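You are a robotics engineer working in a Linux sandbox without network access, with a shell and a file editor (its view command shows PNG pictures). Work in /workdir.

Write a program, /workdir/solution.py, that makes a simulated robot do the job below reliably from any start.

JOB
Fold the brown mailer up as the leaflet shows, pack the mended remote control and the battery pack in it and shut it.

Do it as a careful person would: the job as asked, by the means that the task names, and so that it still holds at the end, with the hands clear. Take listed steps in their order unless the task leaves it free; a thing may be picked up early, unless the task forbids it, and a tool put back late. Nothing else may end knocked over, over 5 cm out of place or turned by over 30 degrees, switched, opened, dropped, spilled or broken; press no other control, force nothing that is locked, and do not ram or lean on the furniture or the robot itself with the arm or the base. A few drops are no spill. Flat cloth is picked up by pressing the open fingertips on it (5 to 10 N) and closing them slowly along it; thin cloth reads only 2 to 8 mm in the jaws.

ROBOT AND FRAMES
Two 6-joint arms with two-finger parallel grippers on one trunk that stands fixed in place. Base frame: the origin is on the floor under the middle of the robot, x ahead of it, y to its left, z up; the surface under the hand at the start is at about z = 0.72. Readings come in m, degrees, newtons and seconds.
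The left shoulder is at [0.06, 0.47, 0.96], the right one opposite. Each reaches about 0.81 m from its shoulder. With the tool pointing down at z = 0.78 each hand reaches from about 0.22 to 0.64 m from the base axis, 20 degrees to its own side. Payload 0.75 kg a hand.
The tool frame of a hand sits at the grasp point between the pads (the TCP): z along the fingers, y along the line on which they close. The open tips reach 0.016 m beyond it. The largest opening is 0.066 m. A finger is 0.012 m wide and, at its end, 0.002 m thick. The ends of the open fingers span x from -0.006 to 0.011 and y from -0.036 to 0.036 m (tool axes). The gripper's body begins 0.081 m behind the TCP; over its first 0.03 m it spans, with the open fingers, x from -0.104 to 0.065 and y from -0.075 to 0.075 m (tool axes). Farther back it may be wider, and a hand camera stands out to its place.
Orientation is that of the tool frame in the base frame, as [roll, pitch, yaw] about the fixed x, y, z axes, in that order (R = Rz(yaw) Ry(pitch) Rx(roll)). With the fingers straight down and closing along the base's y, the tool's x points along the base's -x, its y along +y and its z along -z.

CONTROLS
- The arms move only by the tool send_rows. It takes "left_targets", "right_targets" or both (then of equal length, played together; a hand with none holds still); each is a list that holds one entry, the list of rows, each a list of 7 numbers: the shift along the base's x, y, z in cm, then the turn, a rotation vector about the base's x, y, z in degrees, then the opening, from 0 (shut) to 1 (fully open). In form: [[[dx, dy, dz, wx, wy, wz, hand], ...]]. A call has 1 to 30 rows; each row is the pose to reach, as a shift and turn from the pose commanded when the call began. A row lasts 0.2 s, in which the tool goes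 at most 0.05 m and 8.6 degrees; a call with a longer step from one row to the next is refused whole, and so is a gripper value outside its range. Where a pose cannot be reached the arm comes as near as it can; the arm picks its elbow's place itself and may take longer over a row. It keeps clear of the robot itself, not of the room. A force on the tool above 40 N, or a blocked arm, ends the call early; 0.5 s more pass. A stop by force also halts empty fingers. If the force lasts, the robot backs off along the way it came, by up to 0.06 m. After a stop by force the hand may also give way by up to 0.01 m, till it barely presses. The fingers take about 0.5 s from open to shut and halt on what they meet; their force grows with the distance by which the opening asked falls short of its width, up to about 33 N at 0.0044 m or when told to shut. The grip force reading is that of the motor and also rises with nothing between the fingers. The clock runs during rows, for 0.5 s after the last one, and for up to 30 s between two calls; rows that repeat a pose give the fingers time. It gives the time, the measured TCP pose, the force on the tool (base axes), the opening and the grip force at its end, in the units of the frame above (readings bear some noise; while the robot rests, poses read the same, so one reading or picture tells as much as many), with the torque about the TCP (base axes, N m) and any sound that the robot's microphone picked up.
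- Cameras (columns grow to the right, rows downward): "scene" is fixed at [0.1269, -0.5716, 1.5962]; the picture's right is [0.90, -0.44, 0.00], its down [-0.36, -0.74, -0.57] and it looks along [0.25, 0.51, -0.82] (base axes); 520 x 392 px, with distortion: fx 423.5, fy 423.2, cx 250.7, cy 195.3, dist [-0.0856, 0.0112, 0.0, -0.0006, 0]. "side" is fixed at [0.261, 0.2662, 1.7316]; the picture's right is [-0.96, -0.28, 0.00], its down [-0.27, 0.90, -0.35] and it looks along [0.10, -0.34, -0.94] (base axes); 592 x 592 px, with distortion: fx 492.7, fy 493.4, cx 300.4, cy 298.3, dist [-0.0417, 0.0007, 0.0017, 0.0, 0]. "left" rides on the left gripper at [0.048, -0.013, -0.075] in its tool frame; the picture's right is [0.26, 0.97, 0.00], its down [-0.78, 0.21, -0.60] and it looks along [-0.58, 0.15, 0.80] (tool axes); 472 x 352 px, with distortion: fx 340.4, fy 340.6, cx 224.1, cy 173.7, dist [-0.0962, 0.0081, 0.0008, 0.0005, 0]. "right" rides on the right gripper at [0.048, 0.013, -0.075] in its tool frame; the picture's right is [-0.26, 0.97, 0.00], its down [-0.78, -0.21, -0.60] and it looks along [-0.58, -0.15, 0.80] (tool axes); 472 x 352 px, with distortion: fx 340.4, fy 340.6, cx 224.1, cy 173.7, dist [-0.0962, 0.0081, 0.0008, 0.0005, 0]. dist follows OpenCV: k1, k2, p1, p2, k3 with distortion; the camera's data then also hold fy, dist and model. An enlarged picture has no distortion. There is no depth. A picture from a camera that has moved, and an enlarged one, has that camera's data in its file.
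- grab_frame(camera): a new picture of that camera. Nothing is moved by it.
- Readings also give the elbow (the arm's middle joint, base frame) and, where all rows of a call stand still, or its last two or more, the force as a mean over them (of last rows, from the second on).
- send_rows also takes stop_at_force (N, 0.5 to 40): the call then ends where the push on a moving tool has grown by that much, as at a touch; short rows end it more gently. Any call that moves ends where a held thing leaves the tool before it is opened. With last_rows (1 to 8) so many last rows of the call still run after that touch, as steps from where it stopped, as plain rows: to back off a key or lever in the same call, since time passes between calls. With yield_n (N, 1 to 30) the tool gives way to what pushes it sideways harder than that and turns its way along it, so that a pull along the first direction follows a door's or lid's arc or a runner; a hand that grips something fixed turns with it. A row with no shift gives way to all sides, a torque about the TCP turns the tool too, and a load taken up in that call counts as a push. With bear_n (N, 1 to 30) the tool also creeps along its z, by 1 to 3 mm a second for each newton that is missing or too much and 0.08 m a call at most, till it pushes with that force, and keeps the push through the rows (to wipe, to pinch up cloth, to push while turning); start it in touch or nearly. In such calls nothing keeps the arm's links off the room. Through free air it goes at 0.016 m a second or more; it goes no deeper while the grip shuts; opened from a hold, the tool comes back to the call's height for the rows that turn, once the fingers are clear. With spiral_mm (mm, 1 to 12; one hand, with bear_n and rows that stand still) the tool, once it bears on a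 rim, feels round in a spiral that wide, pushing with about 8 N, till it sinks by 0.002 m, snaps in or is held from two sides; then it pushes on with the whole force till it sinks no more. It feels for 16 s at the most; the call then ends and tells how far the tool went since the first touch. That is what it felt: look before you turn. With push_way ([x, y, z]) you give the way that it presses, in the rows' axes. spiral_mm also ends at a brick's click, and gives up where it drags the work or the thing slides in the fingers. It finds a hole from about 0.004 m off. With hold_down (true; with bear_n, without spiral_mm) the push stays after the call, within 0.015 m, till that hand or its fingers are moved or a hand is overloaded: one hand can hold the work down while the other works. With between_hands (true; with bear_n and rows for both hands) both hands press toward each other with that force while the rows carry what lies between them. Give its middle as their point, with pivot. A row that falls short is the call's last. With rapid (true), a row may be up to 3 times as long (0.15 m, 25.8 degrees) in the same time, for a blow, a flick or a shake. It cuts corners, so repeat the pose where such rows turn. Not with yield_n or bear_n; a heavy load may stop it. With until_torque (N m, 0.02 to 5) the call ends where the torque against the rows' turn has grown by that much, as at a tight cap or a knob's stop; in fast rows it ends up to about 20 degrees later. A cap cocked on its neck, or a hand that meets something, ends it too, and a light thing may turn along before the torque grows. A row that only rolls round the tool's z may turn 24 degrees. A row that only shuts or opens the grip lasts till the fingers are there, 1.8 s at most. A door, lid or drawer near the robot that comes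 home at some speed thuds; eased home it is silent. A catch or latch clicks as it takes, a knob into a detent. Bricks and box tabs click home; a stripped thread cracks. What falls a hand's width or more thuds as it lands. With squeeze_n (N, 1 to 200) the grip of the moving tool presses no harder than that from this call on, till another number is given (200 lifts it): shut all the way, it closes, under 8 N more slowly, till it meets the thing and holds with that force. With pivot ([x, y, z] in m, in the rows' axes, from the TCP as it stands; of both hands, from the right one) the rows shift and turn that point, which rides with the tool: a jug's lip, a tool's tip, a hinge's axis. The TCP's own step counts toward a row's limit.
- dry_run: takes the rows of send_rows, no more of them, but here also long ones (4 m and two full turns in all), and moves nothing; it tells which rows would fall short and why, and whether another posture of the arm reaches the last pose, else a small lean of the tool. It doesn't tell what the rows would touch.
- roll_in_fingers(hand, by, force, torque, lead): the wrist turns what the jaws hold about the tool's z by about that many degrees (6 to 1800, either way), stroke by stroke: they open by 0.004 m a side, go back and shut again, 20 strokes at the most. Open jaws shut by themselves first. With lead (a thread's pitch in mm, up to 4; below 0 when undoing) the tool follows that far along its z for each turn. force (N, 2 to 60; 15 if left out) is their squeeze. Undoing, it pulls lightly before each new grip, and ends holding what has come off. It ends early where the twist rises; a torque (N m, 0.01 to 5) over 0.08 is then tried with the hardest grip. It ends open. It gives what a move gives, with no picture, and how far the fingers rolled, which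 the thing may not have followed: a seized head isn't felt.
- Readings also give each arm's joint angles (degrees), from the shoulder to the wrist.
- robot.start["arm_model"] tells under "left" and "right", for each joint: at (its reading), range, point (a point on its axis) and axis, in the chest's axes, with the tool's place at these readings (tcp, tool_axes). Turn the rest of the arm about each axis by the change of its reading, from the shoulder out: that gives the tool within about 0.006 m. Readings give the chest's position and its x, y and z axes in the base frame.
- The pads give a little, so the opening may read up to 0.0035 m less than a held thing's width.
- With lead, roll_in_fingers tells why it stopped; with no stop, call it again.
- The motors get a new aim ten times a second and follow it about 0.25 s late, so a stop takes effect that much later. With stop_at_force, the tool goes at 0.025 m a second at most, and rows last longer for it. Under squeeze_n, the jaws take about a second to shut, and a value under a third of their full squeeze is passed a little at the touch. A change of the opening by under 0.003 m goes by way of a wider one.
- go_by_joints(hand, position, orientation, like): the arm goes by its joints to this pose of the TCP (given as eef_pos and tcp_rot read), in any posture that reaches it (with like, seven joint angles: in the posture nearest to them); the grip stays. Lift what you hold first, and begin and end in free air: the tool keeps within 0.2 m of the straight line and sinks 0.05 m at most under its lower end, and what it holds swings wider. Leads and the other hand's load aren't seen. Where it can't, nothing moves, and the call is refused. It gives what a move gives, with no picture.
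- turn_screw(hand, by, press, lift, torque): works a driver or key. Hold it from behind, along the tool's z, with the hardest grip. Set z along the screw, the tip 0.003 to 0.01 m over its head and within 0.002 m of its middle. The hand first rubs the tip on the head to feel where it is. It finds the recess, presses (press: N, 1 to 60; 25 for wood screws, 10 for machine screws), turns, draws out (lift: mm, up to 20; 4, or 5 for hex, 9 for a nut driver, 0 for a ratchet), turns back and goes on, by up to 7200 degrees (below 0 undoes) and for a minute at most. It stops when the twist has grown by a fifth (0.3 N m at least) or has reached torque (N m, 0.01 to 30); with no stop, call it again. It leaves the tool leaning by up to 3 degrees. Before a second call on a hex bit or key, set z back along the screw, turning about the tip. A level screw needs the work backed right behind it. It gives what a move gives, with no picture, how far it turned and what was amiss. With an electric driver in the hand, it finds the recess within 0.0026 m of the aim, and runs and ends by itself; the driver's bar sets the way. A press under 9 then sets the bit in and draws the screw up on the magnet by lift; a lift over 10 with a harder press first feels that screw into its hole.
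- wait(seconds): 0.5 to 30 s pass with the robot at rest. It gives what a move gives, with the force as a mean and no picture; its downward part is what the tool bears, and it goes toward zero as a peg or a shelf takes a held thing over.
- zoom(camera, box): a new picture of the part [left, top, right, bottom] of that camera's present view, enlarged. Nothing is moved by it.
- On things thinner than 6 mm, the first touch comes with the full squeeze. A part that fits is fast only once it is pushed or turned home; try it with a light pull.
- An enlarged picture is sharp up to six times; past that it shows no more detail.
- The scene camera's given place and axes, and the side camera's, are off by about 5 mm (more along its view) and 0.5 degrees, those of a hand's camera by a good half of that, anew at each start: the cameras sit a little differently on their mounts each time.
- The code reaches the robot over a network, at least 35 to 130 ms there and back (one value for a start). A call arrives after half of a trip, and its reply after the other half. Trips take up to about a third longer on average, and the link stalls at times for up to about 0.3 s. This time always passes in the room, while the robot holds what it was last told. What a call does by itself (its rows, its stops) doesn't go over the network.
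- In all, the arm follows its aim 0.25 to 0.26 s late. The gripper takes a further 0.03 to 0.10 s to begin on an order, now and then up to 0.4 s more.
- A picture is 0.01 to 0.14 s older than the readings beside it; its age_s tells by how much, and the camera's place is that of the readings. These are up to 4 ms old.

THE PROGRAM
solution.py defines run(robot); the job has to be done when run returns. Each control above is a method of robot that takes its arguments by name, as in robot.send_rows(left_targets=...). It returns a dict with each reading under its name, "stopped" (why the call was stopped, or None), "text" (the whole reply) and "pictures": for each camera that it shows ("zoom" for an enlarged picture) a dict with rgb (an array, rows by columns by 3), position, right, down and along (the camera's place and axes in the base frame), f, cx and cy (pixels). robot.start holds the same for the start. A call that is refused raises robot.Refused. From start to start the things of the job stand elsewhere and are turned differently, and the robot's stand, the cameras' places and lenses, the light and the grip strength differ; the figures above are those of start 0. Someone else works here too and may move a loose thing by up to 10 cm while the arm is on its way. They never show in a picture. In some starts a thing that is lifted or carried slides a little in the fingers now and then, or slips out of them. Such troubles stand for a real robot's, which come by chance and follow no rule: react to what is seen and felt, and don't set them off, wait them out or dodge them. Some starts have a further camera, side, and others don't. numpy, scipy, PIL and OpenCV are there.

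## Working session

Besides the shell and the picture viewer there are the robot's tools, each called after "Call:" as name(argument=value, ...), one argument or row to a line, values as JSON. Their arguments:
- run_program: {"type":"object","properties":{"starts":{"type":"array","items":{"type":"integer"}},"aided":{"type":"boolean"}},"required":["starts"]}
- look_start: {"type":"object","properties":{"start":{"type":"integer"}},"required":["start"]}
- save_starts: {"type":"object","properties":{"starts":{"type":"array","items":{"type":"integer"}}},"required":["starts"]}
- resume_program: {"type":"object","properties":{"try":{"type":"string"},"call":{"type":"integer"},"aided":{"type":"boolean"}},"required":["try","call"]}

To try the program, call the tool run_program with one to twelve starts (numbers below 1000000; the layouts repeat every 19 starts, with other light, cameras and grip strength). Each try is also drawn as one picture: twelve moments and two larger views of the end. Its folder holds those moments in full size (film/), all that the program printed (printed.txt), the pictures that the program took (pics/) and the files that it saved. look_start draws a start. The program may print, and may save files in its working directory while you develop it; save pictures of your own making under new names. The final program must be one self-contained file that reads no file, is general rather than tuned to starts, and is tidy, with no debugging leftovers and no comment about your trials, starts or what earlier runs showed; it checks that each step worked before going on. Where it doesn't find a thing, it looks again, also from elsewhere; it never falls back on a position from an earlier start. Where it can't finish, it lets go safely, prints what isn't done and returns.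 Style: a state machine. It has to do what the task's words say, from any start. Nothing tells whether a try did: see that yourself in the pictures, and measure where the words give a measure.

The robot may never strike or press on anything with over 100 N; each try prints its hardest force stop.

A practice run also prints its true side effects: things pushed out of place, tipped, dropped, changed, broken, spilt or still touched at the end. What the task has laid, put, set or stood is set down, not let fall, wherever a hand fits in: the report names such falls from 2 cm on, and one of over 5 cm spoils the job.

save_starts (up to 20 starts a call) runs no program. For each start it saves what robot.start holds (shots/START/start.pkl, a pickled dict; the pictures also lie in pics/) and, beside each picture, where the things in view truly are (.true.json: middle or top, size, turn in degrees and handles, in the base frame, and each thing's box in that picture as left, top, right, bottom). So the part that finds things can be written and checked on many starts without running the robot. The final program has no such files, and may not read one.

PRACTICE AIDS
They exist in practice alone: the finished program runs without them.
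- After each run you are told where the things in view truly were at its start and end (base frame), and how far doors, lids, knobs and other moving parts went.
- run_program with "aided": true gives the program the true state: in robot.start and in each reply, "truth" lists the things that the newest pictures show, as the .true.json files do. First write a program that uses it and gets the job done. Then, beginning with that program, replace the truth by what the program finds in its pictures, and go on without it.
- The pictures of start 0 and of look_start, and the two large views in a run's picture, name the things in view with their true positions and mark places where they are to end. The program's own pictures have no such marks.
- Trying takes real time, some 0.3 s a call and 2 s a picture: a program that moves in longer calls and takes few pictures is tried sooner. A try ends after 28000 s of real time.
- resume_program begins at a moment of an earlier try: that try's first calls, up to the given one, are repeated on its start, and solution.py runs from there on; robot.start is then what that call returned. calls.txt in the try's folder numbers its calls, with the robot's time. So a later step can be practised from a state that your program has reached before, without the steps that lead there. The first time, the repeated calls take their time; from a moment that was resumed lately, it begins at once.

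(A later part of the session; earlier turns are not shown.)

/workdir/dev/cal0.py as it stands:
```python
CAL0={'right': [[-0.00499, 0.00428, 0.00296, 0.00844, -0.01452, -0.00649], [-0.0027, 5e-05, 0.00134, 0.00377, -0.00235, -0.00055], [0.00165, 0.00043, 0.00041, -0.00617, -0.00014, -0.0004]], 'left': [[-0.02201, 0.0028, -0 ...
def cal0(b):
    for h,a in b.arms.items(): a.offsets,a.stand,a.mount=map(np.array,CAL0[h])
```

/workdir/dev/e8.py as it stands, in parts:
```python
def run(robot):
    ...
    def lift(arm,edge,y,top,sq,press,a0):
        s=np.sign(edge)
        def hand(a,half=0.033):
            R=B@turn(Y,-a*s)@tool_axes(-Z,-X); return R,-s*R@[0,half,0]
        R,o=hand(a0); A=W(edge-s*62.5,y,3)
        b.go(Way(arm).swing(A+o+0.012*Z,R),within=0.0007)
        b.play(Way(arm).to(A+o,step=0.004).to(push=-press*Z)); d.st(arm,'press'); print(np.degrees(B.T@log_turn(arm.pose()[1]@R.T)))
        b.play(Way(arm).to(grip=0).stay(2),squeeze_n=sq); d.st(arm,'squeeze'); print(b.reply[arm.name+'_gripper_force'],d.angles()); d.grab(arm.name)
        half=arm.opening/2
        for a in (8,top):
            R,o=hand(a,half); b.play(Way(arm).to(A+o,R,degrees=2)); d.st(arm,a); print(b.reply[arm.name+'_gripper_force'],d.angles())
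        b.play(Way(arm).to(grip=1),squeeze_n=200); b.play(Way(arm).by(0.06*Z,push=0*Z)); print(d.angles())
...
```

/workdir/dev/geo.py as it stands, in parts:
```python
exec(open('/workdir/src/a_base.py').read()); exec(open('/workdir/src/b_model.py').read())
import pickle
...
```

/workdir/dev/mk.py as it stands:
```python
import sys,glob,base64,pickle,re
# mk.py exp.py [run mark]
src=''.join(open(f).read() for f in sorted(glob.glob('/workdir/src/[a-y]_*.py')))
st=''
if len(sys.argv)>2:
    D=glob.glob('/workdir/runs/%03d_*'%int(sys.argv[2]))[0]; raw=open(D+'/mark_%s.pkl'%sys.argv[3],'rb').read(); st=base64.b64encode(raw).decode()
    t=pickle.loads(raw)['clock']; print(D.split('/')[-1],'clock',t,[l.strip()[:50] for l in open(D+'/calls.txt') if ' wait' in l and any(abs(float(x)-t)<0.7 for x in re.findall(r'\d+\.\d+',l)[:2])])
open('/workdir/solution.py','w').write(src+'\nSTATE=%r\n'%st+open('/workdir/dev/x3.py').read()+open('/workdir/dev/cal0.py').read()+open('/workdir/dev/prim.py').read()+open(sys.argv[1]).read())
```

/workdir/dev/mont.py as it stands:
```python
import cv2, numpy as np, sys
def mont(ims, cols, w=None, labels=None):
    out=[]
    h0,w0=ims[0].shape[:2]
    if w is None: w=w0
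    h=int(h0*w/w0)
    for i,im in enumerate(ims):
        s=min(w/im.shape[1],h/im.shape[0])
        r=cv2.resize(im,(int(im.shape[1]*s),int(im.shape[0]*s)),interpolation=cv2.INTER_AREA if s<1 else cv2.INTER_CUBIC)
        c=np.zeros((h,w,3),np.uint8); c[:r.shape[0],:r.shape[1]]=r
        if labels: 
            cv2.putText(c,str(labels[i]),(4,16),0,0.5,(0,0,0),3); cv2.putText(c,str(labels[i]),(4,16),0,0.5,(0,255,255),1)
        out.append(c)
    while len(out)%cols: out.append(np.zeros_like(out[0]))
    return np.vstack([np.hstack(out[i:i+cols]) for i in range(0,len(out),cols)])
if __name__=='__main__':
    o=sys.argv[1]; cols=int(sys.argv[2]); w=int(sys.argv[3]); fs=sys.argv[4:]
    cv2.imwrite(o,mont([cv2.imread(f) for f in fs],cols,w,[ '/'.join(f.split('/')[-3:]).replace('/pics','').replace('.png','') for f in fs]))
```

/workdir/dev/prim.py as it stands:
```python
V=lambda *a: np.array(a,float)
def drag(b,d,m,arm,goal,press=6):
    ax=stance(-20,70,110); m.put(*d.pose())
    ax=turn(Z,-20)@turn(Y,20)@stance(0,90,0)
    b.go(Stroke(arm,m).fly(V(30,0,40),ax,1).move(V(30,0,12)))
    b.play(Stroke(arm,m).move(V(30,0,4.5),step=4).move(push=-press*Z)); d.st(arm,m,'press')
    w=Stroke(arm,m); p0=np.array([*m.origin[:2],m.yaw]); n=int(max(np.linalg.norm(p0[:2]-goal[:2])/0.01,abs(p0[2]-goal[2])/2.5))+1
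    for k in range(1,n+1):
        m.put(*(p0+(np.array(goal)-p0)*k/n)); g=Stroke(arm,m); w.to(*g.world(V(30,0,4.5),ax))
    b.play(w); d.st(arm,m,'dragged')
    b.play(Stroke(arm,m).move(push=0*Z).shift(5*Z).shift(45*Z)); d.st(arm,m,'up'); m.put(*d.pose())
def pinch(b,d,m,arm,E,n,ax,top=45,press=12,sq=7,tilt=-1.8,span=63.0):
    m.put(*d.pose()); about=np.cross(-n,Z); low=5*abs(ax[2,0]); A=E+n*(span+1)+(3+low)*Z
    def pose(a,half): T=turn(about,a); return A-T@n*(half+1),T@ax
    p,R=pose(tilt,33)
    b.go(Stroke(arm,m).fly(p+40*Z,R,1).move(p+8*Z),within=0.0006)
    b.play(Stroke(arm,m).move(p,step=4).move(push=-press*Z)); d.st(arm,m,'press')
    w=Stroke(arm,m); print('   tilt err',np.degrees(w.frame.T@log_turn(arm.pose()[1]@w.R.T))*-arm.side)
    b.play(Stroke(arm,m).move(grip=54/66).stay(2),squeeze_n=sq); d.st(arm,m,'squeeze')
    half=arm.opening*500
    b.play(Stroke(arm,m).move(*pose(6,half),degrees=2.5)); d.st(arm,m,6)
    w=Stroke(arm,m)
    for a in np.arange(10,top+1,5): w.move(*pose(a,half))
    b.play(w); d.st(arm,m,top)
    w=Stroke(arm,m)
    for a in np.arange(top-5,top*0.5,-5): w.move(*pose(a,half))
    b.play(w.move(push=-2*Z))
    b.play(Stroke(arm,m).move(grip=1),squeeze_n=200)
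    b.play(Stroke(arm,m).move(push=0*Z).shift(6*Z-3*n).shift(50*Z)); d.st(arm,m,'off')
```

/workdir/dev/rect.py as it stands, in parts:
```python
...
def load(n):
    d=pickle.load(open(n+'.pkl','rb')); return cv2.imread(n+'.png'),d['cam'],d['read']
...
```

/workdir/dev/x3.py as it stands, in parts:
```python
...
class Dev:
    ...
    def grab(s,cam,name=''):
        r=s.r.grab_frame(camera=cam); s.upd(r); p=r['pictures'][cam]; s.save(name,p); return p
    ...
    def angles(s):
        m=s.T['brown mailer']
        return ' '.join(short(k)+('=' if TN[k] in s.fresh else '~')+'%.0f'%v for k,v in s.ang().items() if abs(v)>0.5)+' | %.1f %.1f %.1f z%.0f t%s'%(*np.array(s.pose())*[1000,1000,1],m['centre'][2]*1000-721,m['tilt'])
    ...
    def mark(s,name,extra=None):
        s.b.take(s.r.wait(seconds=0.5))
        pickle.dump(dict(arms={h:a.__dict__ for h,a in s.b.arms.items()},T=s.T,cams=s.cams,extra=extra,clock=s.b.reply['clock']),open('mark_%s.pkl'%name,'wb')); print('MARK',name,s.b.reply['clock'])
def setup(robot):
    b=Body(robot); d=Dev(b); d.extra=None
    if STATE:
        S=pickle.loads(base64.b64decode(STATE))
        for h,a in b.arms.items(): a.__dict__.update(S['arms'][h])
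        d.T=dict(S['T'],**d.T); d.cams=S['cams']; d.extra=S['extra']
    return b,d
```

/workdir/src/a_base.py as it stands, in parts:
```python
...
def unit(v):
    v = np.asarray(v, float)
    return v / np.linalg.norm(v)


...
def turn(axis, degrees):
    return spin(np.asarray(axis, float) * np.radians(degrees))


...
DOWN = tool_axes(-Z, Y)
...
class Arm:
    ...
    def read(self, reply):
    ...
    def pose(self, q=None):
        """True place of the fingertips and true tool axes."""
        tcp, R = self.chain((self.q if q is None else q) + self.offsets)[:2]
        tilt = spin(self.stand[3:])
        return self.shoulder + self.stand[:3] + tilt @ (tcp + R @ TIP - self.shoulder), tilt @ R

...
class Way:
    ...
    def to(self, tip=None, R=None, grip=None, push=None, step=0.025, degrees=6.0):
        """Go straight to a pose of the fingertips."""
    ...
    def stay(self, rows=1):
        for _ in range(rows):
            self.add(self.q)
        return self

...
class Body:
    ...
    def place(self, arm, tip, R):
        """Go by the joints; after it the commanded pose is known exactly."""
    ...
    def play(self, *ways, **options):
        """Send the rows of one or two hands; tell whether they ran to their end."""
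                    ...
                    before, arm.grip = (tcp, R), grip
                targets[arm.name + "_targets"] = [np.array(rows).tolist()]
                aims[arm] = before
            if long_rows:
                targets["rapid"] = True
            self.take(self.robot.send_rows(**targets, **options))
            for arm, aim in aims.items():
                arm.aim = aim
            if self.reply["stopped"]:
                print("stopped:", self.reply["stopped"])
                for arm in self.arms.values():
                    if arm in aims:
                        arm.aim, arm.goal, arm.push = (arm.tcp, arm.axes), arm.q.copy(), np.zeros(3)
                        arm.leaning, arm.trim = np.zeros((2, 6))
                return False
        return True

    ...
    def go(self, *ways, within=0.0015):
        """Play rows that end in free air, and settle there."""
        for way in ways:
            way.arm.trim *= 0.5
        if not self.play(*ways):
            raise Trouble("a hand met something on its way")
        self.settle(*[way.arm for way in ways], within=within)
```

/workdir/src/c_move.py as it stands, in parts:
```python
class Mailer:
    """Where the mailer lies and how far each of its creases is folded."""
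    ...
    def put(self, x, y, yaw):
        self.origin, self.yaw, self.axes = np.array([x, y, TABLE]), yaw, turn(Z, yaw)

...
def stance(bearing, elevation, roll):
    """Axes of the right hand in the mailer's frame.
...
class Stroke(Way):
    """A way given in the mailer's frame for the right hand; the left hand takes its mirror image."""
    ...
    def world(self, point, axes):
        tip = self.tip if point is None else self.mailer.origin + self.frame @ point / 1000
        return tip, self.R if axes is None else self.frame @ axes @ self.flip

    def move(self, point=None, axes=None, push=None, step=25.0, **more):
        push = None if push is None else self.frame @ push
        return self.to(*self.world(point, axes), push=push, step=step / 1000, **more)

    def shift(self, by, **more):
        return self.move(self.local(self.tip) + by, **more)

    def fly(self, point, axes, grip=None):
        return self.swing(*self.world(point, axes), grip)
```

```bash
cd /workdir && python3 - <<'EOF'
s=open('src/a_base.py').read()
s=s.replace('''            if self.reply["stopped"]:
                print("stopped:", self.reply["stopped"])
                for arm in self.arms.values():
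                    if arm in aims:
                        arm.aim, arm.goal, arm.push = (arm.tcp, arm.axes), arm.q.copy(), np.zeros(3)
                        arm.leaning, arm.trim = np.zeros((2, 6))
                return False
''','''            fell_short = "out of reach" in self.reply["text"]
            if self.reply["stopped"] or fell_short:
                print("stopped:", self.reply["stopped"] or "out of reach")
                for arm in aims:
                    arm.aim, arm.goal, arm.push = (arm.tcp, arm.axes), arm.q.copy(), np.zeros(3)
                    arm.leaning, arm.trim = np.zeros((2, 6))
                return False
''')
open('src/a_base.py','w').write(s)
s=open('dev/prim.py').read()
i=s.index('def drag'); j=s.index('def pinch')
s=s[:i]+'''def drag(b,d,m,goal,press=7,mu=0.4,P=V(128,20,4.5),ax=stance(10,60,0)):
    m.put(*d.pose()); arms=(b.left,b.right)
    b.go(*[Stroke(a,m).fly(P+40*Z,ax,0).move(P+8*Z) for a in arms])
    b.play(*[Stroke(a,m).move(P,step=4).move(push=-press*Z) for a in arms])
    ws=[Stroke(a,m) for a in arms]; p0=np.array([*m.origin[:2],m.yaw]); n=int(max(np.linalg.norm(p0[:2]-goal[:2])/0.01,abs(p0[2]-goal[2])/3))+1
    for k in range(1,n+1):
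        m.put(*(p0+(np.array(goal)-p0)*k/n))
        for w in ws: p,R=Stroke(w.arm,m).world(P,ax); w.to(p,R,push=press*(mu*unit(p-w.tip)-Z))
    b.play(*ws)
    for a in arms: d.st(a,m,'dragged')
    b.play(*[Stroke(a,m).move(push=0*Z).shift(5*Z).shift(V(40,0,60)) for a in arms]); print(d.angles()); m.put(*d.pose())
def park(b,m,arm): return Stroke(arm,m).fly(V(280,0,160),stance(0,70,0))
'''+s[j:]
s=s.replace('''    w=Stroke(arm,m)
    for a in np.arange(top-5,top*0.5,-5): w.move(*pose(a,half))
    b.play(w.move(push=-2*Z))
    b.play(Stroke(arm,m).move(grip=1),squeeze_n=200)
    b.play(Stroke(arm,m).move(push=0*Z).shift(6*Z-3*n).shift(50*Z)); d.st(arm,m,'off')''','''    b.play(Stroke(arm,m).move(grip=1),squeeze_n=200); d.st(arm,m,'open')
    b.play(Stroke(arm,m).move(push=0*Z).shift(8*Z-4*n).shift(50*Z-15*n)); d.st(arm,m,'off')''')
open('dev/prim.py','w').write(s)
EOF
cat > dev/e10.py <<'EOF'
def run(robot):
    b,d=setup(robot); cal0(b); L,R=b.left,b.right; m=Mailer(*d.pose()); print(d.angles())
    b.place(L,[0.35,0.3,0.92],DOWN); b.place(R,[0.35,-0.2,0.92],DOWN); d.grab('side')
    drag(b,d,m,V(0.33,0.03,-70))
    drag(b,d,m,V(0.355,0,-90))
    b.go(park(b,m,L))
    d.mark('a')
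    pinch(b,d,m,R,V(224.5,0,0),-X,turn(X,10)@stance(0,90,90))
    pinch(b,d,m,R,V(70,-120,0),Y,stance(0,70,0))
    pinch(b,d,m,R,V(105,117.6,0),-Y,stance(0,80,0),top=50)
    b.go(park(b,m,R))
    pinch(b,d,m,L,V(224.5,0,0),-X,turn(X,10)@stance(0,90,90))
    d.grab('side'); print(d.angles()); d.mark('b')
EOF
python3 dev/mk.py dev/e10.py
```

```text
(no output)
```

Call:
run_program(
  starts=[0],
  aided=true,
)

```text
start 0: the program ran to its end; ended at 113 s after 64 calls; force stops 0; side effects: none; picture: runs/016_start0/film.png
truly, at the start (base frame, m): brown mailer middle [0.339, 0.045, 0.721], turned -97.0 degrees; mended remote control middle [0.27, -0.321, 0.728], turned -86.0 degrees; brown mailer inside top [0.343, 0.044, 0.723], turned -97.0 degrees; battery pack middle [0.475, -0.362, 0.728], turned -88.0 degrees; brown mailer back wall middle [0.428, 0.034, 0.721], turned to -0.0 degrees (shut 90.0, open 0.0); brown mailer front wall middle [0.25, 0.055, 0.721], turned to 0.0 degrees (shut 90.0, open 0.0); brown mailer left outer wall middle [0.354, 0.173, 0.721], turned to -0.0 degrees (shut 90.0, open 0.0); brown mailer right outer wall middle [0.324, -0.083, 0.721], turned to -0.0 degrees (shut 90.0, open 0.0); brown mailer left back ear middle [0.441, 0.155, 0.721], turned to 0.0 degrees (shut 90.0, open 0.0); brown mailer right back ear middle [0.412, -0.086, 0.721], turned to 0.0 degrees (shut 90.0, open 0.0); brown mailer left front ear middle [0.265, 0.175, 0.721], turned to -0.0 degrees (shut 90.0, open 0.0); brown mailer left wall top middle [0.358, 0.206, 0.721], turned to 0.0 degrees (shut 90.0, open 0.0); brown mailer right front ear middle [0.237, -0.065, 0.721], turned to -0.0 degrees (shut 90.0, open 0.0);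 brown mailer lid middle [0.515, 0.024, 0.721], turned to -0.0 degrees (shut 90.0, open 0.0); brown mailer right wall top middle [0.32, -0.117, 0.721], turned to 0.0 degrees (shut 90.0, open 0.0); brown mailer right inner wall middle [0.316, -0.15, 0.721], turned to 0.0 degrees (shut 90.0, open 0.0)
truly, at the end (base frame, m): brown mailer middle [0.356, 0.002, 0.722], turned -88.0 degrees; mended remote control middle [0.27, -0.321, 0.728], turned -86.0 degrees; brown mailer inside top [0.36, 0.002, 0.723], turned -88.0 degrees; battery pack middle [0.475, -0.362, 0.728], turned -88.0 degrees; brown mailer left inner wall middle [0.349, 0.197, 0.728], turned to 11.3 degrees (shut 90.0, open 0.0); brown mailer left wall top middle [0.35, 0.165, 0.722], turned to 0.3 degrees (shut 90.0, open 0.0); brown mailer left outer wall middle [0.352, 0.131, 0.722], turned to -0.0 degrees (shut 90.0, open 0.0); brown mailer left front ear middle [0.265, 0.12, 0.731], turned to 0.2 degrees (shut 90.0, open 0.0); brown mailer left back ear middle [0.44, 0.126, 0.722], turned to 0.2 degrees (shut 90.0, open 0.0); brown mailer right inner wall middle [0.363, -0.193, 0.731], turned to 17.5 degrees (shut 90.0, open 0.0); brown mailer right wall top middle [0.362, -0.161, 0.722], turned to 0.0 degrees (shut 90.0, open 0.0); brown mailer left lid wing middle [0.531, 0.118, 0.722], turned to 0.1 degrees (shut 90.0, open 0.0); brown mailer right outer wall middle [0.361, -0.127, 0.722], turned to 0.0 degrees (shut 90.0, open 0.0); brown mailer front wall middle [0.269, -0.001, 0.731], turned to 18.1 degrees (shut 90.0, open 0.0); brown mailer back wall middle [0.446, 0.005, 0.722], turned to -0.0 degrees (shut 90.0, open 0.0); brown mailer right front ear middle [0.274, -0.122, 0.731],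 turned to 0.1 degrees (shut 90.0, open 0.0)
truly, parts that move: brown mailer back wall turns from 90 (shut) to 0 (open) degrees: -0 at the start, -0.1 to -0 on the way, -0 at the end; brown mailer front wall turns from 90 (shut) to 0 (open) degrees: 0 at the start, 0 to 46.4 on the way, 18.1 at the end; brown mailer left outer wall turns from 90 (shut) to 0 (open) degrees: -0 at the start, -0.1 to 0.1 on the way, -0 at the end; brown mailer right outer wall turns from 90 (shut) to 0 (open) degrees: -0 at the start, -0.2 to 0.5 on the way, 0 at the end; brown mailer left back ear turns from 90 (shut) to 0 (open) degrees: 0 at the start, 0 to 0.2 on the way, 0.2 at the end; brown mailer right back ear turns from 90 (shut) to 0 (open) degrees: 0 at the start, 0 to 0.1 on the way, 0 at the end; brown mailer left front ear turns from 90 (shut) to 0 (open) degrees: -0 at the start, -0 to 0.2 on the way, 0.2 at the end; brown mailer left wall top turns from 90 (shut) to 0 (open) degrees: 0 at the start, 0 to 2.4 on the way, 0.3 at the end
 65.8 | Ri=18 Lt=1 | 356.1 2.7 -87.5 z1 t0
   tilt err [0.1 0.1 0.7]
squeeze r tip [ 69.4 -89.2   4.5] miss [-0.6  0.8  0.9] F [ 3.2 -2.1 18. ] op 62.4 | Ri=18 Lt=1 | 355.5 2.5 -87.5 z1 t0
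6 r tip [ 69.5 -88.8   8.8] miss [-0.5 -0.7  0.8] F [ 3.3 -4.7 17.5] op 61.8 | front=8 Ri=18 Lt=1 | 355.6 2.5 -87.5 z1 t0
45 r tip [ 69.6 -79.3  26.2] miss [-0.4 -0.5 -1.3] F [ 2.3 -4.5 17.7] op 58.7 | front=46 Ri=18 Lt=1 | 355.7 2.8 -87.4 z0 t0
open r tip [ 69.  -80.6  28.7] miss [-1.  -1.8  1.2] F [-0.  -0.9  4.4] op 64.9 | front=18 Ri=18 Lt=1 | 356.8 3.3 -87.4 z1 t0
off r tip [ 67.6 -97.2  86.5] miss [-2.4  0.6  1. ] F [-2.7  3.2 -2.6] op 65.7 | front=18 Ri=18 Lt=1 | 357.2 3.9 -87.4 z1 t0
press r tip [104.7  89.2   3.5] miss [-0.3  1.6  0.7] F [ 0.2 -0.1 13.9] op 65.7 | front=18 Ri=18 Lt=1 | 357.1 3.8 -87.5 z1 t0
   tilt err [0.4 0.  0.3]
squeeze r tip [104.9  87.3   3.2] miss [-0.1 -0.3  0.4] F [ 0.6 -2.8 15.2] op 59.8 | front=18 Ri=18 Lt=1 | 357.3 3.6 -87.3 z1 t0
6 r tip [106.   83.3   7.1] miss [ 1.  -1.1  0. ] F [-5.1  5.5  5.8] op 54.2 | front=18 Ri=18 Lt=1 | 356.9 3.0 -87.4 z1 t0
50 r tip [106.2  71.1  25.2] miss [ 1.2 -2.4 -2.4] F [-1.3  1.4 14.9] op 53.0 | front=18 Ri=18 Lt=1 | 356.4 2.0 -87.6 z1 t0
   TEXT right hand out of reach, approached as far as the arm can: row 1 (row 1: the arm can't take that pose from this posture; short by 0.0 m and 4.0 degrees)
stopped: out of reach
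open r tip [105.6  75.   30.7] miss [0. 0. 0.] F [ 1.1 -0.8  5.8] op 65.3 | front=18 Ri=18 Lt=1 | 356.8 2.0 -87.5 z1 t0
off r tip [110.9  82.5  72.7] miss [  5.2 -11.6 -16. ] F [-1.5  1.  -3.4] op 66.0 | front=18 Ri=18 Lt=1 | 356.1 1.7 -87.6 z1 t0
press l tip [194.1   0.4   2.4] miss [-0.4  0.4 -0.4] F [-0.7 -1.3 15.1] op 65.4 | front=18 Ri=18 Lt=1 | 356.3 1.3 -87.7 z1 t0
   tilt err [-0.   0.4 -0.5]
squeeze l tip [194.2   0.5   2.5] miss [-0.3  0.5 -0.3] F [ 1.8 -2.1 17.1] op 63.3 | front=18 Ri=18 | 356.2 2.2 -87.8 z1 t0
6 l tip [193.6   0.3   6.8] miss [ 0.6  0.3 -0.5] F [ 3.6 -2.1 15.4] op 62.5 | front=18 Ri=18 Lt=2 Li=6 | 356.2 2.1 -87.8 z1 t0
45 l tip [181.2   0.4  22.6] miss [-2.4  0.4 -4.3] F [ 2.7  0.1 12.6] op 54.3 | front=18 Ri=18 Lt=1 Li=11 | 356.1 2.4 -87.8 z1 t0
open l tip [183.8   0.4  26.4] miss [ 0.2  0.4 -0.6] F [ 6.6 -1.5 18.5] op 63.6 | front=18 Ri=18 Lt=1 Li=11 | 356.2 2.2 -87.8 z1 t0
off l tip [200.5   0.9  84.7] miss [-2.1  0.9 -0.2] F [-4.2  2.7 -2.2] op 65.8 | front=18 Ri=18 Li=11 | 356.2 2.0 -87.9 z1 t0
front=18 Ri=18 Li=11 | 356.2 2.0 -87.9 z1 t0
MARK b 112.5
```

```bash
cd /workdir && head -18 $(ls -d runs/* | tail -1)/printed.txt
```

```text
 | 338.8 44.7 -96.7 z0 t0
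dragged l tip [128.2  22.8   6.3] miss [0.2 2.8 1.8] F [-0.7  4.5  3.6] op 0.1 |  | 335.9 34.8 -74.3 z1 t0
dragged r tip [127.6  19.7   6.4] miss [-0.4 -0.3  1.9] F [ 1.  -7.7 13.2] op 0.1 |  | 335.9 34.8 -74.3 z1 t0
 | 335.5 34.5 -74.1 z1 t0
dragged l tip [127.   14.8   5.7] miss [-1.  -5.2  1.2] F [  6.7 -10.5  18.6] op 0.1 | Lt=1 | 355.3 -0.4 -87.1 z0 t0
dragged r tip [132.9  23.3   6.6] miss [4.9 3.3 2.1] F [-3.2  3.5  6.2] op 0.1 | Lt=1 | 355.3 -0.4 -87.1 z0 t0
Lt=1 | 355.4 -0.5 -87.2 z1 t0
MARK a 26.6
press r tip [192.9  -0.5   3. ] miss [-1.6 -0.5  0.2] F [ 4.2 -3.1 21.4] op 65.6 | Rt=1 Lt=1 | 355.5 -0.5 -87.2 z1 t0
   tilt err [0.1 0.1 0.4]
squeeze r tip [192.2  -0.6   3.2] miss [-2.3 -0.6  0.4] F [ 4.  -3.8 23.5] op 64.3 | Rt=1 Lt=1 | 355.4 -0.1 -87.2 z1 t0
6 r tip [191.6  -0.6   7.4] miss [-1.9 -0.6  0.1] F [ 3.2 -1.8 19.2] op 64.0 | Rt=4 Ri=4 Lt=1 | 355.7 -0.1 -87.3 z1 t0
45 r tip [181.7  -0.9  25.9] miss [-2.2 -0.9 -1.4] F [ 2.   1.  17.2] op 59.7 | Rt=5 Ri=45 Lt=1 | 355.8 0.1 -87.3 z1 t0
open r tip [182.9  -0.9  27.9] miss [-1.  -0.9  0.6] F [ 0.7 -0.8  5.5] op 65.0 | Ri=18 Lt=1 | 356.2 3.1 -87.4 z1 t0
off r tip [202.4  -1.9  81.5] miss [-0.6 -1.9 -3.8] F [-4.8  1.6 -2.5] op 65.9 | Ri=18 Lt=1 | 356.1 2.6 -87.5 z1 t0
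press r tip [ 69.4 -90.2   4.4] miss [-0.6 -0.2  0.8] F [ 2.2 -3.3 16.9] op 65.8 | Ri=18 Lt=1 | 356.1 2.7 -87.5 z1 t0
   tilt err [0.1 0.1 0.7]
squeeze r tip [ 69.4 -89.2   4.5] miss [-0.6  0.8  0.9] F [ 3.2 -2.1 18. ] op 62.4 | Ri=18 Lt=1 | 355.5 2.5 -87.5 z1 t0
```

```bash
cd /workdir && cat > dev/e12.py <<'EOF'
def touch(b,d,m,arm,P,n,ax,press=12):
    about=np.cross(-n,Z); out=[]
    for a in (4,-4):
        T=turn(about,a); R=T@ax; low=5*abs(ax[2,0]); p=P+(3+low+34*np.sin(np.radians(4)))*Z
        w=Stroke(arm,m)
        b.go((w.fly(p+30*Z,R,1) if a>0 else w).move(p+6*Z,R),within=0.001)
        b.play(Stroke(arm,m).move(p,step=4).move(push=-press*Z))
        t,RR=arm.pose(); zs=[[(t+RR@V(x,f*(arm.opening/2+0.001),0))[2]*1000-723 for x in(-0.005,0.005)] for f in (1,-1)]
        out.append(np.min(zs)); b.play(Stroke(arm,m).move(push=0*Z).shift(6*Z))
    b.play(Stroke(arm,m).shift(30*Z)); print(arm.name,P,n,'A,B contact z',np.round(out,2).tolist())
def run(robot):
    b,d=setup(robot); cal0(b); L,R=b.left,b.right; m=Mailer(*d.pose()); print(d.angles())
    touch(b,d,m,R,V(60,60,0),-Y,stance(0,80,0))
    touch(b,d,m,R,V(60,-60,0),Y,stance(0,70,0))
    touch(b,d,m,R,V(170,0,0),-X,turn(X,10)@stance(0,90,90))
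    b.go(park(b,m,R))
    touch(b,d,m,L,V(60,60,0),-Y,stance(0,80,0))
    touch(b,d,m,L,V(170,0,0),-X,turn(X,10)@stance(0,90,90))
    b.go(park(b,m,L))
    pinch(b,d,m,R,V(107,117.3,0),-Y,stance(0,90,0),top=45,tilt=-2.2,look=True)
EOF
sed -i 's/tilt=-1.8,span=63.0):/tilt=-1.8,span=63.0,look=False):/; s/^    half=arm.opening\*500/    if look: d.grab(arm.name); d.zoom("scene",m.at(E*[-arm.side,1,1]),0.07)\n    half=arm.opening*500/' dev/prim.py
python3 dev/mk.py dev/e12.py 16 a
```

```text
016_start0 clock 26.6 ['19 26.6 s wait']
```

Call:
resume_program(
  try="016_start0",
  call=19,
  aided=true,
)

```text
start 0: the program ran to its end; ended at 118 s after 74 calls; force stops 0; side effects: none; picture: runs/017_start0/film.png
truly, at the start (base frame, m): brown mailer middle [0.339, 0.045, 0.721], turned -97.0 degrees; mended remote control middle [0.27, -0.321, 0.728], turned -86.0 degrees; brown mailer inside top [0.343, 0.044, 0.723], turned -97.0 degrees; battery pack middle [0.475, -0.362, 0.728], turned -88.0 degrees; brown mailer back wall middle [0.428, 0.034, 0.721], turned to -0.0 degrees (shut 90.0, open 0.0); brown mailer front wall middle [0.25, 0.055, 0.721], turned to 0.0 degrees (shut 90.0, open 0.0); brown mailer left outer wall middle [0.354, 0.173, 0.721], turned to -0.0 degrees (shut 90.0, open 0.0); brown mailer right outer wall middle [0.324, -0.083, 0.721], turned to -0.0 degrees (shut 90.0, open 0.0); brown mailer left back ear middle [0.441, 0.155, 0.721], turned to 0.0 degrees (shut 90.0, open 0.0); brown mailer right back ear middle [0.412, -0.086, 0.721], turned to 0.0 degrees (shut 90.0, open 0.0); brown mailer left front ear middle [0.265, 0.175, 0.721], turned to -0.0 degrees (shut 90.0, open 0.0); brown mailer left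 wall top middle [0.358, 0.206, 0.721], turned to 0.0 degrees (shut 90.0, open 0.0); brown mailer right front ear middle [0.237, -0.065, 0.721], turned to -0.0 degrees (shut 90.0, open 0.0); brown mailer lid middle [0.515, 0.024, 0.721], turned to -0.0 degrees (shut 90.0, open 0.0); brown mailer right wall top middle [0.32, -0.117, 0.721], turned to 0.0 degrees (shut 90.0, open 0.0); brown mailer right inner wall middle [0.316, -0.15, 0.721], turned to 0.0 degrees (shut 90.0, open 0.0)
truly, at the end (base frame, m): brown mailer middle [0.352, -0.001, 0.722], turned -88.0 degrees; mended remote control middle [0.27, -0.321, 0.728], turned -86.0 degrees; battery pack middle [0.475, -0.362, 0.728], turned -88.0 degrees; brown mailer right back ear middle [0.444, -0.119, 0.722], turned to 0.3 degrees (shut 90.0, open 0.0); brown mailer right outer wall middle [0.357, -0.13, 0.721], turned to -0.0 degrees (shut 90.0, open 0.0); brown mailer right wall top middle [0.358, -0.164, 0.722], turned to 0.1 degrees (shut 90.0, open 0.0); brown mailer right lid wing middle [0.534, -0.104, 0.722], turned to 0.1 degrees (shut 90.0, open 0.0); brown mailer right inner wall middle [0.359, -0.197, 0.722], turned to 0.0 degrees (shut 90.0, open 0.0); brown mailer back wall middle [0.442, 0.002, 0.722], turned to 0.1 degrees (shut 90.0, open 0.0); brown mailer lid middle [0.529, 0.005, 0.722], turned to -0.1 degrees (shut 90.0, open 0.0); brown mailer right front ear middle [0.268, -0.125, 0.722], turned to 0.1 degrees (shut 90.0, open 0.0); brown mailer left inner wall middle [0.345, 0.195, 0.722], turned to -0.1 degrees (shut 90.0, open 0.0); brown mailer front wall middle [0.263, -0.004, 0.722], turned to 0.0 degrees (shut 90.0, open 0.0); brown mailer left wall top middle [0.346, 0.162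, 0.722], turned to 0.1 degrees (shut 90.0, open 0.0); brown mailer tuck flap middle [0.614, 0.008, 0.722], turned to 0.1 degrees (shut 90.0, open 0.0); brown mailer left outer wall middle [0.348, 0.128, 0.721], turned to -0.0 degrees (shut 90.0, open 0.0)
truly, parts that move: brown mailer back wall turns from 90 (shut) to 0 (open) degrees: -0 at the start, -0 to 8.2 on the way, 0.1 at the end; brown mailer front wall turns from 90 (shut) to 0 (open) degrees: 0 at the start, 0 to 0.2 on the way, 0 at the end; brown mailer left outer wall turns from 90 (shut) to 0 (open) degrees: -0 at the start, -0.1 to 0.1 on the way, -0 at the end; brown mailer right outer wall turns from 90 (shut) to 0 (open) degrees: -0 at the start, -0 to 0.1 on the way, -0 at the end; brown mailer left back ear turns from 90 (shut) to 0 (open) degrees: 0 at the start, 0 to 0.2 on the way, 0.2 at the end; brown mailer right back ear turns from 90 (shut) to 0 (open) degrees: 0 at the start, 0 to 5.1 on the way, 0.3 at the end; brown mailer left front ear turns from 90 (shut) to 0 (open) degrees: -0 at the start, -0 to 0.2 on the way, 0.1 at the end; brown mailer left wall top turns from 90 (shut) to 0 (open) degrees: 0 at the start, 0 to 1 on the way, 0.1 at the end
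Lt=1 | 353.8 -0.7 -87.2 z1 t0
right [60. 60.  0.] [-0. -1. -0.] A,B contact z [0.31, 0.41]
right [ 60. -60.   0.] [0. 1. 0.] A,B contact z [0.82, 0.96]
right [170.   0.   0.] [-1. -0. -0.] A,B contact z [0.58, 0.5]
left [60. 60.  0.] [-0. -1. -0.] A,B contact z [-0.33, -0.51]
left [170.   0.   0.] [-1. -0. -0.] A,B contact z [-0.29, -0.01]
press r tip [107.9  86.7   1.8] miss [ 0.9 -0.6  0.1] F [-0.1 -0.1 16.3] op 65.8 |  | 350.6 -1.1 -87.2 z1 t0
   tilt err [-0.1 -0.2  0.4]
squeeze r tip [108.   85.9   1.7] miss [ 1.  -1.4  0. ] F [ 0.5  1.5 18.6] op 62.6 | Rbe=1 | 351.0 -1.0 -87.2 z1 t0
6 r tip [109.   84.9   6.5] miss [ 2.  -0.5  0.2] F [-4.1  5.4  7.3] op 62.6 | back=8 Rbe=5 | 352.0 -1.0 -88.0 z1 t0
45 r tip [108.9  71.8  22.9] miss [ 1.9 -4.3 -2.9] F [-1.   2.6 15.4] op 51.7 |  | 352.4 -1.2 -88.0 z1 t0
   TEXT right hand out of reach, approached as far as the arm can: row 1 (row 1: the arm can't take that pose from this posture; short by 0.0 m and 4.0 degrees)
stopped: out of reach
open r tip [108.3  76.3  28.2] miss [0. 0. 0.] F [0.7 1.7 4.2] op 65.4 |  | 352.4 -1.0 -88.0 z1 t0
off r tip [115.1  84.   67.4] miss [  6.8 -11.3 -18.8] F [-2.   0.3 -3.1] op 65.6 |  | 352.4 -1.0 -88.0 z1 t0
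```

```bash
cd /workdir && python3 dev/mont.py view/a.png 2 700 runs/017_start0/v0*.png
```

```text
(no output)
```

View /workdir/view/a.png

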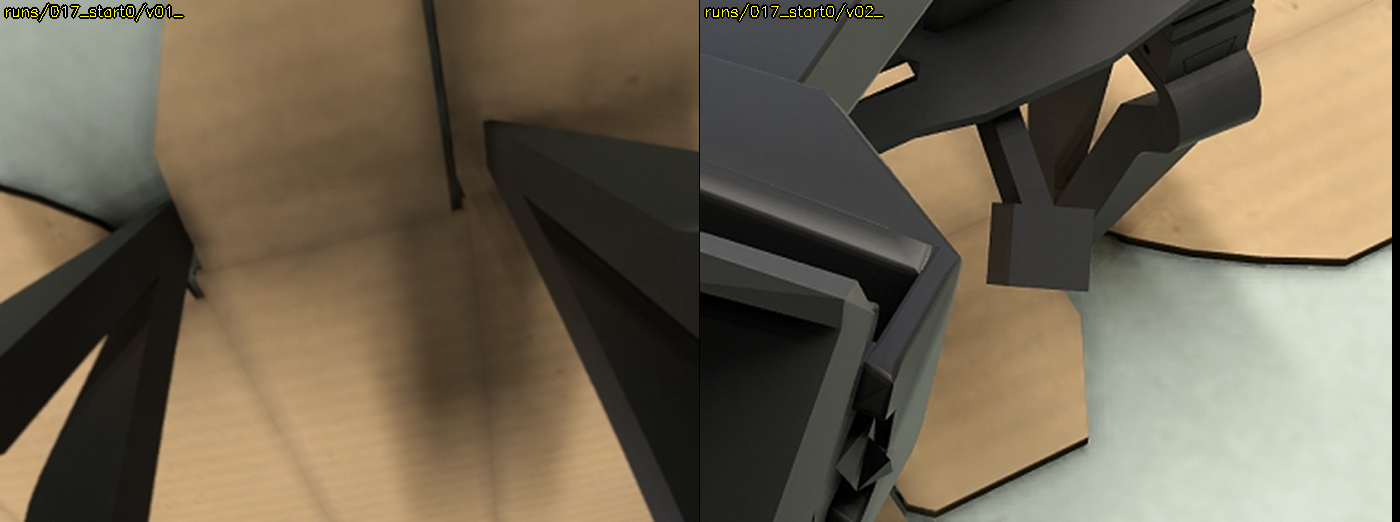

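```bash
cd /workdir && python3 -c "
import pickle
s=pickle.load(open('shots/0/start.pkl','rb'))
for j in s['arm_model']['right']['joints'] if 'joints' in s['arm_model']['right'] else [s['arm_model']['right']]: print(j)
" | cut -c1-200
cat > dev/e12.py <<'EOF'
def pinch2(b,d,m,arm,E,n,ax,top=45,press=12,sq=7,tilt=-1.8,span=63.0,steps=()):
    m.put(*d.pose()); about=np.cross(-n,Z); low=5*abs(ax[2,0]); A=E+n*(span+1)+(3+low)*Z
    def pose(a,half): T=turn(about,a); return A-T@n*(half+1),T@ax
    p,R=pose(tilt,33)
    b.go(Stroke(arm,m).fly(p+40*Z,R,1).move(p+8*Z),within=0.0006)
    b.play(Stroke(arm,m).move(p,step=4).move(push=-press*Z))
    b.play(Stroke(arm,m).move(grip=50/66).stay(2),squeeze_n=sq); d.st(arm,m,'squeeze')
    half=arm.opening*500
    for a in steps:
        b.play(Stroke(arm,m).move(*pose(a,half),degrees=3)); d.st(arm,m,a); print('    ',b.reply[arm.name+'_gripper_force'],np.degrees(arm.goal),np.degrees(arm.q-arm.goal))
        if arm.opening<0.053: break
    b.play(Stroke(arm,m).move(grip=1),squeeze_n=200)
    b.play(Stroke(arm,m).move(push=0*Z).shift(8*Z-4*n).shift(50*Z-15*n)); d.st(arm,m,'off')
def run(robot):
    b,d=setup(robot); cal0(b); L,R=b.left,b.right; m=Mailer(*d.pose()); print(d.angles())
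    pinch2(b,d,m,R,V(107,117.3,0),-Y,stance(0,90,0),tilt=-2.2,press=16,sq=10,steps=(0,3,6,9,12,15,20,25,30,40,50))
    print(b.reply['text'])
EOF
python3 dev/mk.py dev/e12.py 16 a
```

```text
{'at': [26.23, -2.48, 0.0, 112.17, -0.02, 71.32, 26.08], 'range': [[-175.0, 175.0], [-104.0, 70.0], [0.0, 0.0], [2.0, 178.0], [-175.0, 175.0], [-105.0, 126.0], [-175.0, 175.0]], 'point': [[0.06, -0.47
016_start0 clock 26.6 ['19 26.6 s wait']
```

Call:
resume_program(
  try="016_start0",
  call=19,
  aided=true,
)

```text
start 0: the program ran to its end; ended at 45 s after 11 calls; force stops 0; side effects: none; picture: runs/018_start0/film.png
truly, at the start (base frame, m): brown mailer middle [0.339, 0.045, 0.721], turned -97.0 degrees; mended remote control middle [0.27, -0.321, 0.728], turned -86.0 degrees; brown mailer inside top [0.343, 0.044, 0.723], turned -97.0 degrees; battery pack middle [0.475, -0.362, 0.728], turned -88.0 degrees; brown mailer back wall middle [0.428, 0.034, 0.721], turned to -0.0 degrees (shut 90.0, open 0.0); brown mailer front wall middle [0.25, 0.055, 0.721], turned to 0.0 degrees (shut 90.0, open 0.0); brown mailer left outer wall middle [0.354, 0.173, 0.721], turned to -0.0 degrees (shut 90.0, open 0.0); brown mailer right outer wall middle [0.324, -0.083, 0.721], turned to -0.0 degrees (shut 90.0, open 0.0); brown mailer left back ear middle [0.441, 0.155, 0.721], turned to 0.0 degrees (shut 90.0, open 0.0); brown mailer right back ear middle [0.412, -0.086, 0.721], turned to 0.0 degrees (shut 90.0, open 0.0); brown mailer left front ear middle [0.265, 0.175, 0.721], turned to -0.0 degrees (shut 90.0, open 0.0); brown mailer left wall top middle [0.358, 0.206, 0.721], turned to 0.0 degrees (shut 90.0, open 0.0); brown mailer right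 front ear middle [0.237, -0.065, 0.721], turned to -0.0 degrees (shut 90.0, open 0.0); brown mailer lid middle [0.515, 0.024, 0.721], turned to -0.0 degrees (shut 90.0, open 0.0); brown mailer right wall top middle [0.32, -0.117, 0.721], turned to 0.0 degrees (shut 90.0, open 0.0); brown mailer right inner wall middle [0.316, -0.15, 0.721], turned to 0.0 degrees (shut 90.0, open 0.0)
truly, at the end (base frame, m): brown mailer middle [0.353, -0.001, 0.722], turned -89.0 degrees; mended remote control middle [0.27, -0.321, 0.728], turned -86.0 degrees; brown mailer inside top [0.357, -0.001, 0.723], turned -89.0 degrees; battery pack middle [0.475, -0.362, 0.728], turned -88.0 degrees; brown mailer right back ear middle [0.443, -0.121, 0.722], turned to 0.2 degrees (shut 90.0, open 0.0); brown mailer right lid wing middle [0.533, -0.108, 0.722], turned to 0.1 degrees (shut 90.0, open 0.0); brown mailer back wall middle [0.442, 0.0, 0.722], turned to 0.0 degrees (shut 90.0, open 0.0); brown mailer right outer wall middle [0.355, -0.13, 0.722], turned to -0.0 degrees (shut 90.0, open 0.0); brown mailer right wall top middle [0.355, -0.164, 0.722], turned to 0.5 degrees (shut 90.0, open 0.0); brown mailer lid middle [0.53, 0.002, 0.722], turned to -0.1 degrees (shut 90.0, open 0.0); brown mailer right inner wall middle [0.356, -0.197, 0.722], turned to -0.0 degrees (shut 90.0, open 0.0); brown mailer left inner wall middle [0.35, 0.195, 0.722], turned to 0.0 degrees (shut 90.0, open 0.0); brown mailer tuck flap middle [0.614, 0.003, 0.722], turned to 0.1 degrees (shut 90.0, open 0.0); brown mailer right front ear middle [0.266, -0.123, 0.722], turned to 0.1 degrees (shut 90.0, open 0.0); brown mailer left wall top middle [0.35, 0.162, 0.722], turned to 0.9 degrees (shut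 90.0, open 0.0); brown mailer front wall middle [0.263, -0.002, 0.722], turned to 0.2 degrees (shut 90.0, open 0.0)
truly, parts that move: brown mailer back wall turns from 90 (shut) to 0 (open) degrees: -0 at the start, -0 to 11.2 on the way, 0 at the end; brown mailer front wall turns from 90 (shut) to 0 (open) degrees: 0 at the start, 0 to 0.2 on the way, 0.2 at the end; brown mailer left outer wall turns from 90 (shut) to 0 (open) degrees: -0 at the start, -0 to -0 on the way, -0 at the end; brown mailer right outer wall turns from 90 (shut) to 0 (open) degrees: -0 at the start, -0 to -0 on the way, -0 at the end; brown mailer left back ear turns from 90 (shut) to 0 (open) degrees: 0 at the start, 0 to 0.2 on the way, 0.2 at the end; brown mailer right back ear turns from 90 (shut) to 0 (open) degrees: 0 at the start, 0 to 5.9 on the way, 0.2 at the end; brown mailer left front ear turns from 90 (shut) to 0 (open) degrees: -0 at the start, -0 to -0 on the way, -0 at the end; brown mailer left wall top turns from 90 (shut) to 0 (open) degrees: 0 at the start, 0 to 1 on the way, 0.9 at the end
Lt=1 | 353.8 -0.7 -87.2 z1 t0
squeeze r tip [106.6  86.    1.8] miss [-0.4 -1.3  0.1] F [-0.5  0.9 21. ] op 62.5 | Rbe=1 Lt=1 | 354.3 -0.4 -87.3 z1 t0
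0 r tip [107.2  85.8   3.2] miss [0.2 0.2 0.2] F [-4.3  6.7 10.2] op 62.0 | back=2 Rbe=1 Lt=1 | 355.2 -0.0 -87.9 z1 t0
     7.7 [ 44.   53.5  66.9  -0.6  60.2 -48.7] [-0.2  0.  -0.1  0.5  0.1 -0.1]
3 r tip [108.2  84.9   4.8] miss [ 1.2 -0.6  0.1] F [-4.7  6.1 10.2] op 61.9 | back=6 Rbe=1 Lt=1 | 355.0 -0.5 -88.2 z1 t0
     7.7 [ 44.8  51.8  70.3  -3.   56.4 -46.6] [-0.3 -0.3  0.7  0.8 -0.5 -0.2]
6 r tip [108.9  84.1   6.4] miss [ 1.9 -1.3  0.1] F [-5.6  6.8  8.5] op 61.8 | back=8 Rbe=4 Lt=1 | 354.8 -1.0 -88.3 z1 t0
     8.9 [ 45.6  50.2  73.5  -5.7  52.7 -44. ] [-0.3 -0.3  0.6  0.9 -0.2 -0.1]
9 r tip [108.9  83.7   8.1] miss [ 1.9 -1.4  0. ] F [-4.9  5.5 10.7] op 61.9 | back=11 Rbe=6 Lt=1 | 354.7 -1.0 -88.4 z0 t0
     8.6 [ 46.5  48.7  76.5  -8.8  49.2 -41.1] [-0.3 -0.2  0.4  0.7  0.1  0.2]
12 r tip [109.1  81.7   9.2] miss [ 2.1 -3.1 -0.5] F [-1.5  0.3 15.1] op 58.0 | Lt=1 | 355.0 -1.1 -88.5 z0 t0
     0.1 [ 47.4  47.4  79.3 -12.4  46.  -37.5] [-0.2 -0.5  1.   0.9 -0.4  0. ]
15 r tip [109.   78.2   9.7] miss [ 2.  -6.3 -1.7] F [-1.5  2.4 12.5] op 50.3 | Lt=1 | 355.4 -1.4 -88.4 z1 t0
     0.0 [ 48.3  46.2  81.9 -16.5  42.9 -33.4] [ 0.1 -0.4  1.1  1.  -0.   0.2]
off r tip [105.8 102.7  68.6] miss [-1.2 -0.8 -0.7] F [-0.3 -1.4 -2.6] op 65.5 | Lt=1 | 352.8 -0.9 -89.1 z1 t0
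clock: 45.2
left_eef_pos: [0.3457, 0.2813, 0.9009]
left_tcp_rot: [179.3, 23.4, 91.0]
left_wrist_force: [-0.5, 0.9, 0.8]
left_ft_torque: [0.01, 0.04, 0.04]
left_opening: 0.0
left_gripper_force: 22.6
left_joint angles: [21.3, -0.1, 0.0, 125.9, 29.1, 48.0, -86.1]
left_elbow: [0.1142, 0.4482, 1.2581]
right_eef_pos: [0.458, -0.0994, 0.8034]
right_tcp_rot: [-164.9, -0.9, -87.1]
right_wrist_force: [-1.4, 0.2, -2.6]
right_ft_torque: [-0.01, -0.03, -0.04]
right_opening: 0.0655
right_gripper_force: 0.1
right_joint angles: [47.0, 42.1, 0.0, 77.1, -14.2, 51.4, -38.1]
right_elbow: [0.2269, -0.2908, 1.141]
right joints allow a turn about the tool's z of: [210.0, -130.0]
chest position: [0.0, 0.0002, 0.96]
chest axes: [[1.0, 0.0, 0.0], [0.0, 1.0, 0.0], [0.0, 0.0, 1.0]]
```

```bash
cd /workdir && head -12 $(ls -d runs/* | tail -1)/printed.txt
```

```text
Lt=1 | 353.8 -0.7 -87.2 z1 t0
squeeze r tip [106.6  86.    1.8] miss [-0.4 -1.3  0.1] F [-0.5  0.9 21. ] op 62.5 | Rbe=1 Lt=1 | 354.3 -0.4 -87.3 z1 t0
0 r tip [107.2  85.8   3.2] miss [0.2 0.2 0.2] F [-4.3  6.7 10.2] op 62.0 | back=2 Rbe=1 Lt=1 | 355.2 -0.0 -87.9 z1 t0
     7.7 [ 44.   53.5  66.9  -0.6  60.2 -48.7] [-0.2  0.  -0.1  0.5  0.1 -0.1]
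3 r tip [108.2  84.9   4.8] miss [ 1.2 -0.6  0.1] F [-4.7  6.1 10.2] op 61.9 | back=6 Rbe=1 Lt=1 | 355.0 -0.5 -88.2 z1 t0
     7.7 [ 44.8  51.8  70.3  -3.   56.4 -46.6] [-0.3 -0.3  0.7  0.8 -0.5 -0.2]
6 r tip [108.9  84.1   6.4] miss [ 1.9 -1.3  0.1] F [-5.6  6.8  8.5] op 61.8 | back=8 Rbe=4 Lt=1 | 354.8 -1.0 -88.3 z1 t0
     8.9 [ 45.6  50.2  73.5  -5.7  52.7 -44. ] [-0.3 -0.3  0.6  0.9 -0.2 -0.1]
9 r tip [108.9  83.7   8.1] miss [ 1.9 -1.4  0. ] F [-4.9  5.5 10.7] op 61.9 | back=11 Rbe=6 Lt=1 | 354.7 -1.0 -88.4 z0 t0
     8.6 [ 46.5  48.7  76.5  -8.8  49.2 -41.1] [-0.3 -0.2  0.4  0.7  0.1  0.2]
12 r tip [109.1  81.7   9.2] miss [ 2.1 -3.1 -0.5] F [-1.5  0.3 15.1] op 58.0 | Lt=1 | 355.0 -1.1 -88.5 z0 t0
     0.1 [ 47.4  47.4  79.3 -12.4  46.  -37.5] [-0.2 -0.5  1.   0.9 -0.4  0. ]
```

```bash
cd /workdir && cat > dev/e12.py <<'EOF'
def pinch2(b,d,m,arm,E,n,ax,top=45,press=12,sq=7,tilt=-1.8,span=63.0,rate=8):
    m.put(*d.pose()); about=np.cross(-n,Z); low=5*abs(ax[2,0]); A=E+n*(span+1)+(3+low)*Z
    def pose(a,half): T=turn(about,a); return A-T@n*(half+1),T@ax
    p,R=pose(tilt,33)
    b.go(Stroke(arm,m).fly(p+40*Z,R,1).move(p+8*Z),within=0.0006)
    b.play(Stroke(arm,m).move(p,step=4).move(push=-press*Z))
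    b.play(Stroke(arm,m).move(grip=50/66),squeeze_n=sq); d.st(arm,m,'squeeze')
    half=arm.opening*500; w=Stroke(arm,m)
    for a in np.arange(3,top+1,rate): w.move(*pose(a,half),degrees=20)
    b.play(w); d.st(arm,m,a);  print('    ',b.reply[arm.name+'_gripper_force'],np.degrees(arm.goal),np.degrees(arm.q-arm.goal))
    ok=arm.opening>0.053
    b.play(Stroke(arm,m).move(grip=1),squeeze_n=200)
    b.play(Stroke(arm,m).move(push=0*Z).shift(8*Z-4*n).shift(50*Z-15*n)); b.place(arm,*arm.pose()); d.st(arm,m,'off'); return ok
def run(robot):
    b,d=setup(robot); cal0(b); L,R=b.left,b.right; m=Mailer(*d.pose()); print(d.angles())
    for k in (dict(tilt=-2.3,press=16,sq=10,rate=6),dict(tilt=-2.3,press=20,sq=15,rate=6),dict(tilt=-2.6,press=20,sq=15,rate=3)):
        print(k)
        if pinch2(b,d,m,R,V(107,117.3,0),-Y,stance(0,90,0),**k): break
EOF
python3 dev/mk.py dev/e12.py 16 a
```

```text
016_start0 clock 26.6 ['19 26.6 s wait']
```

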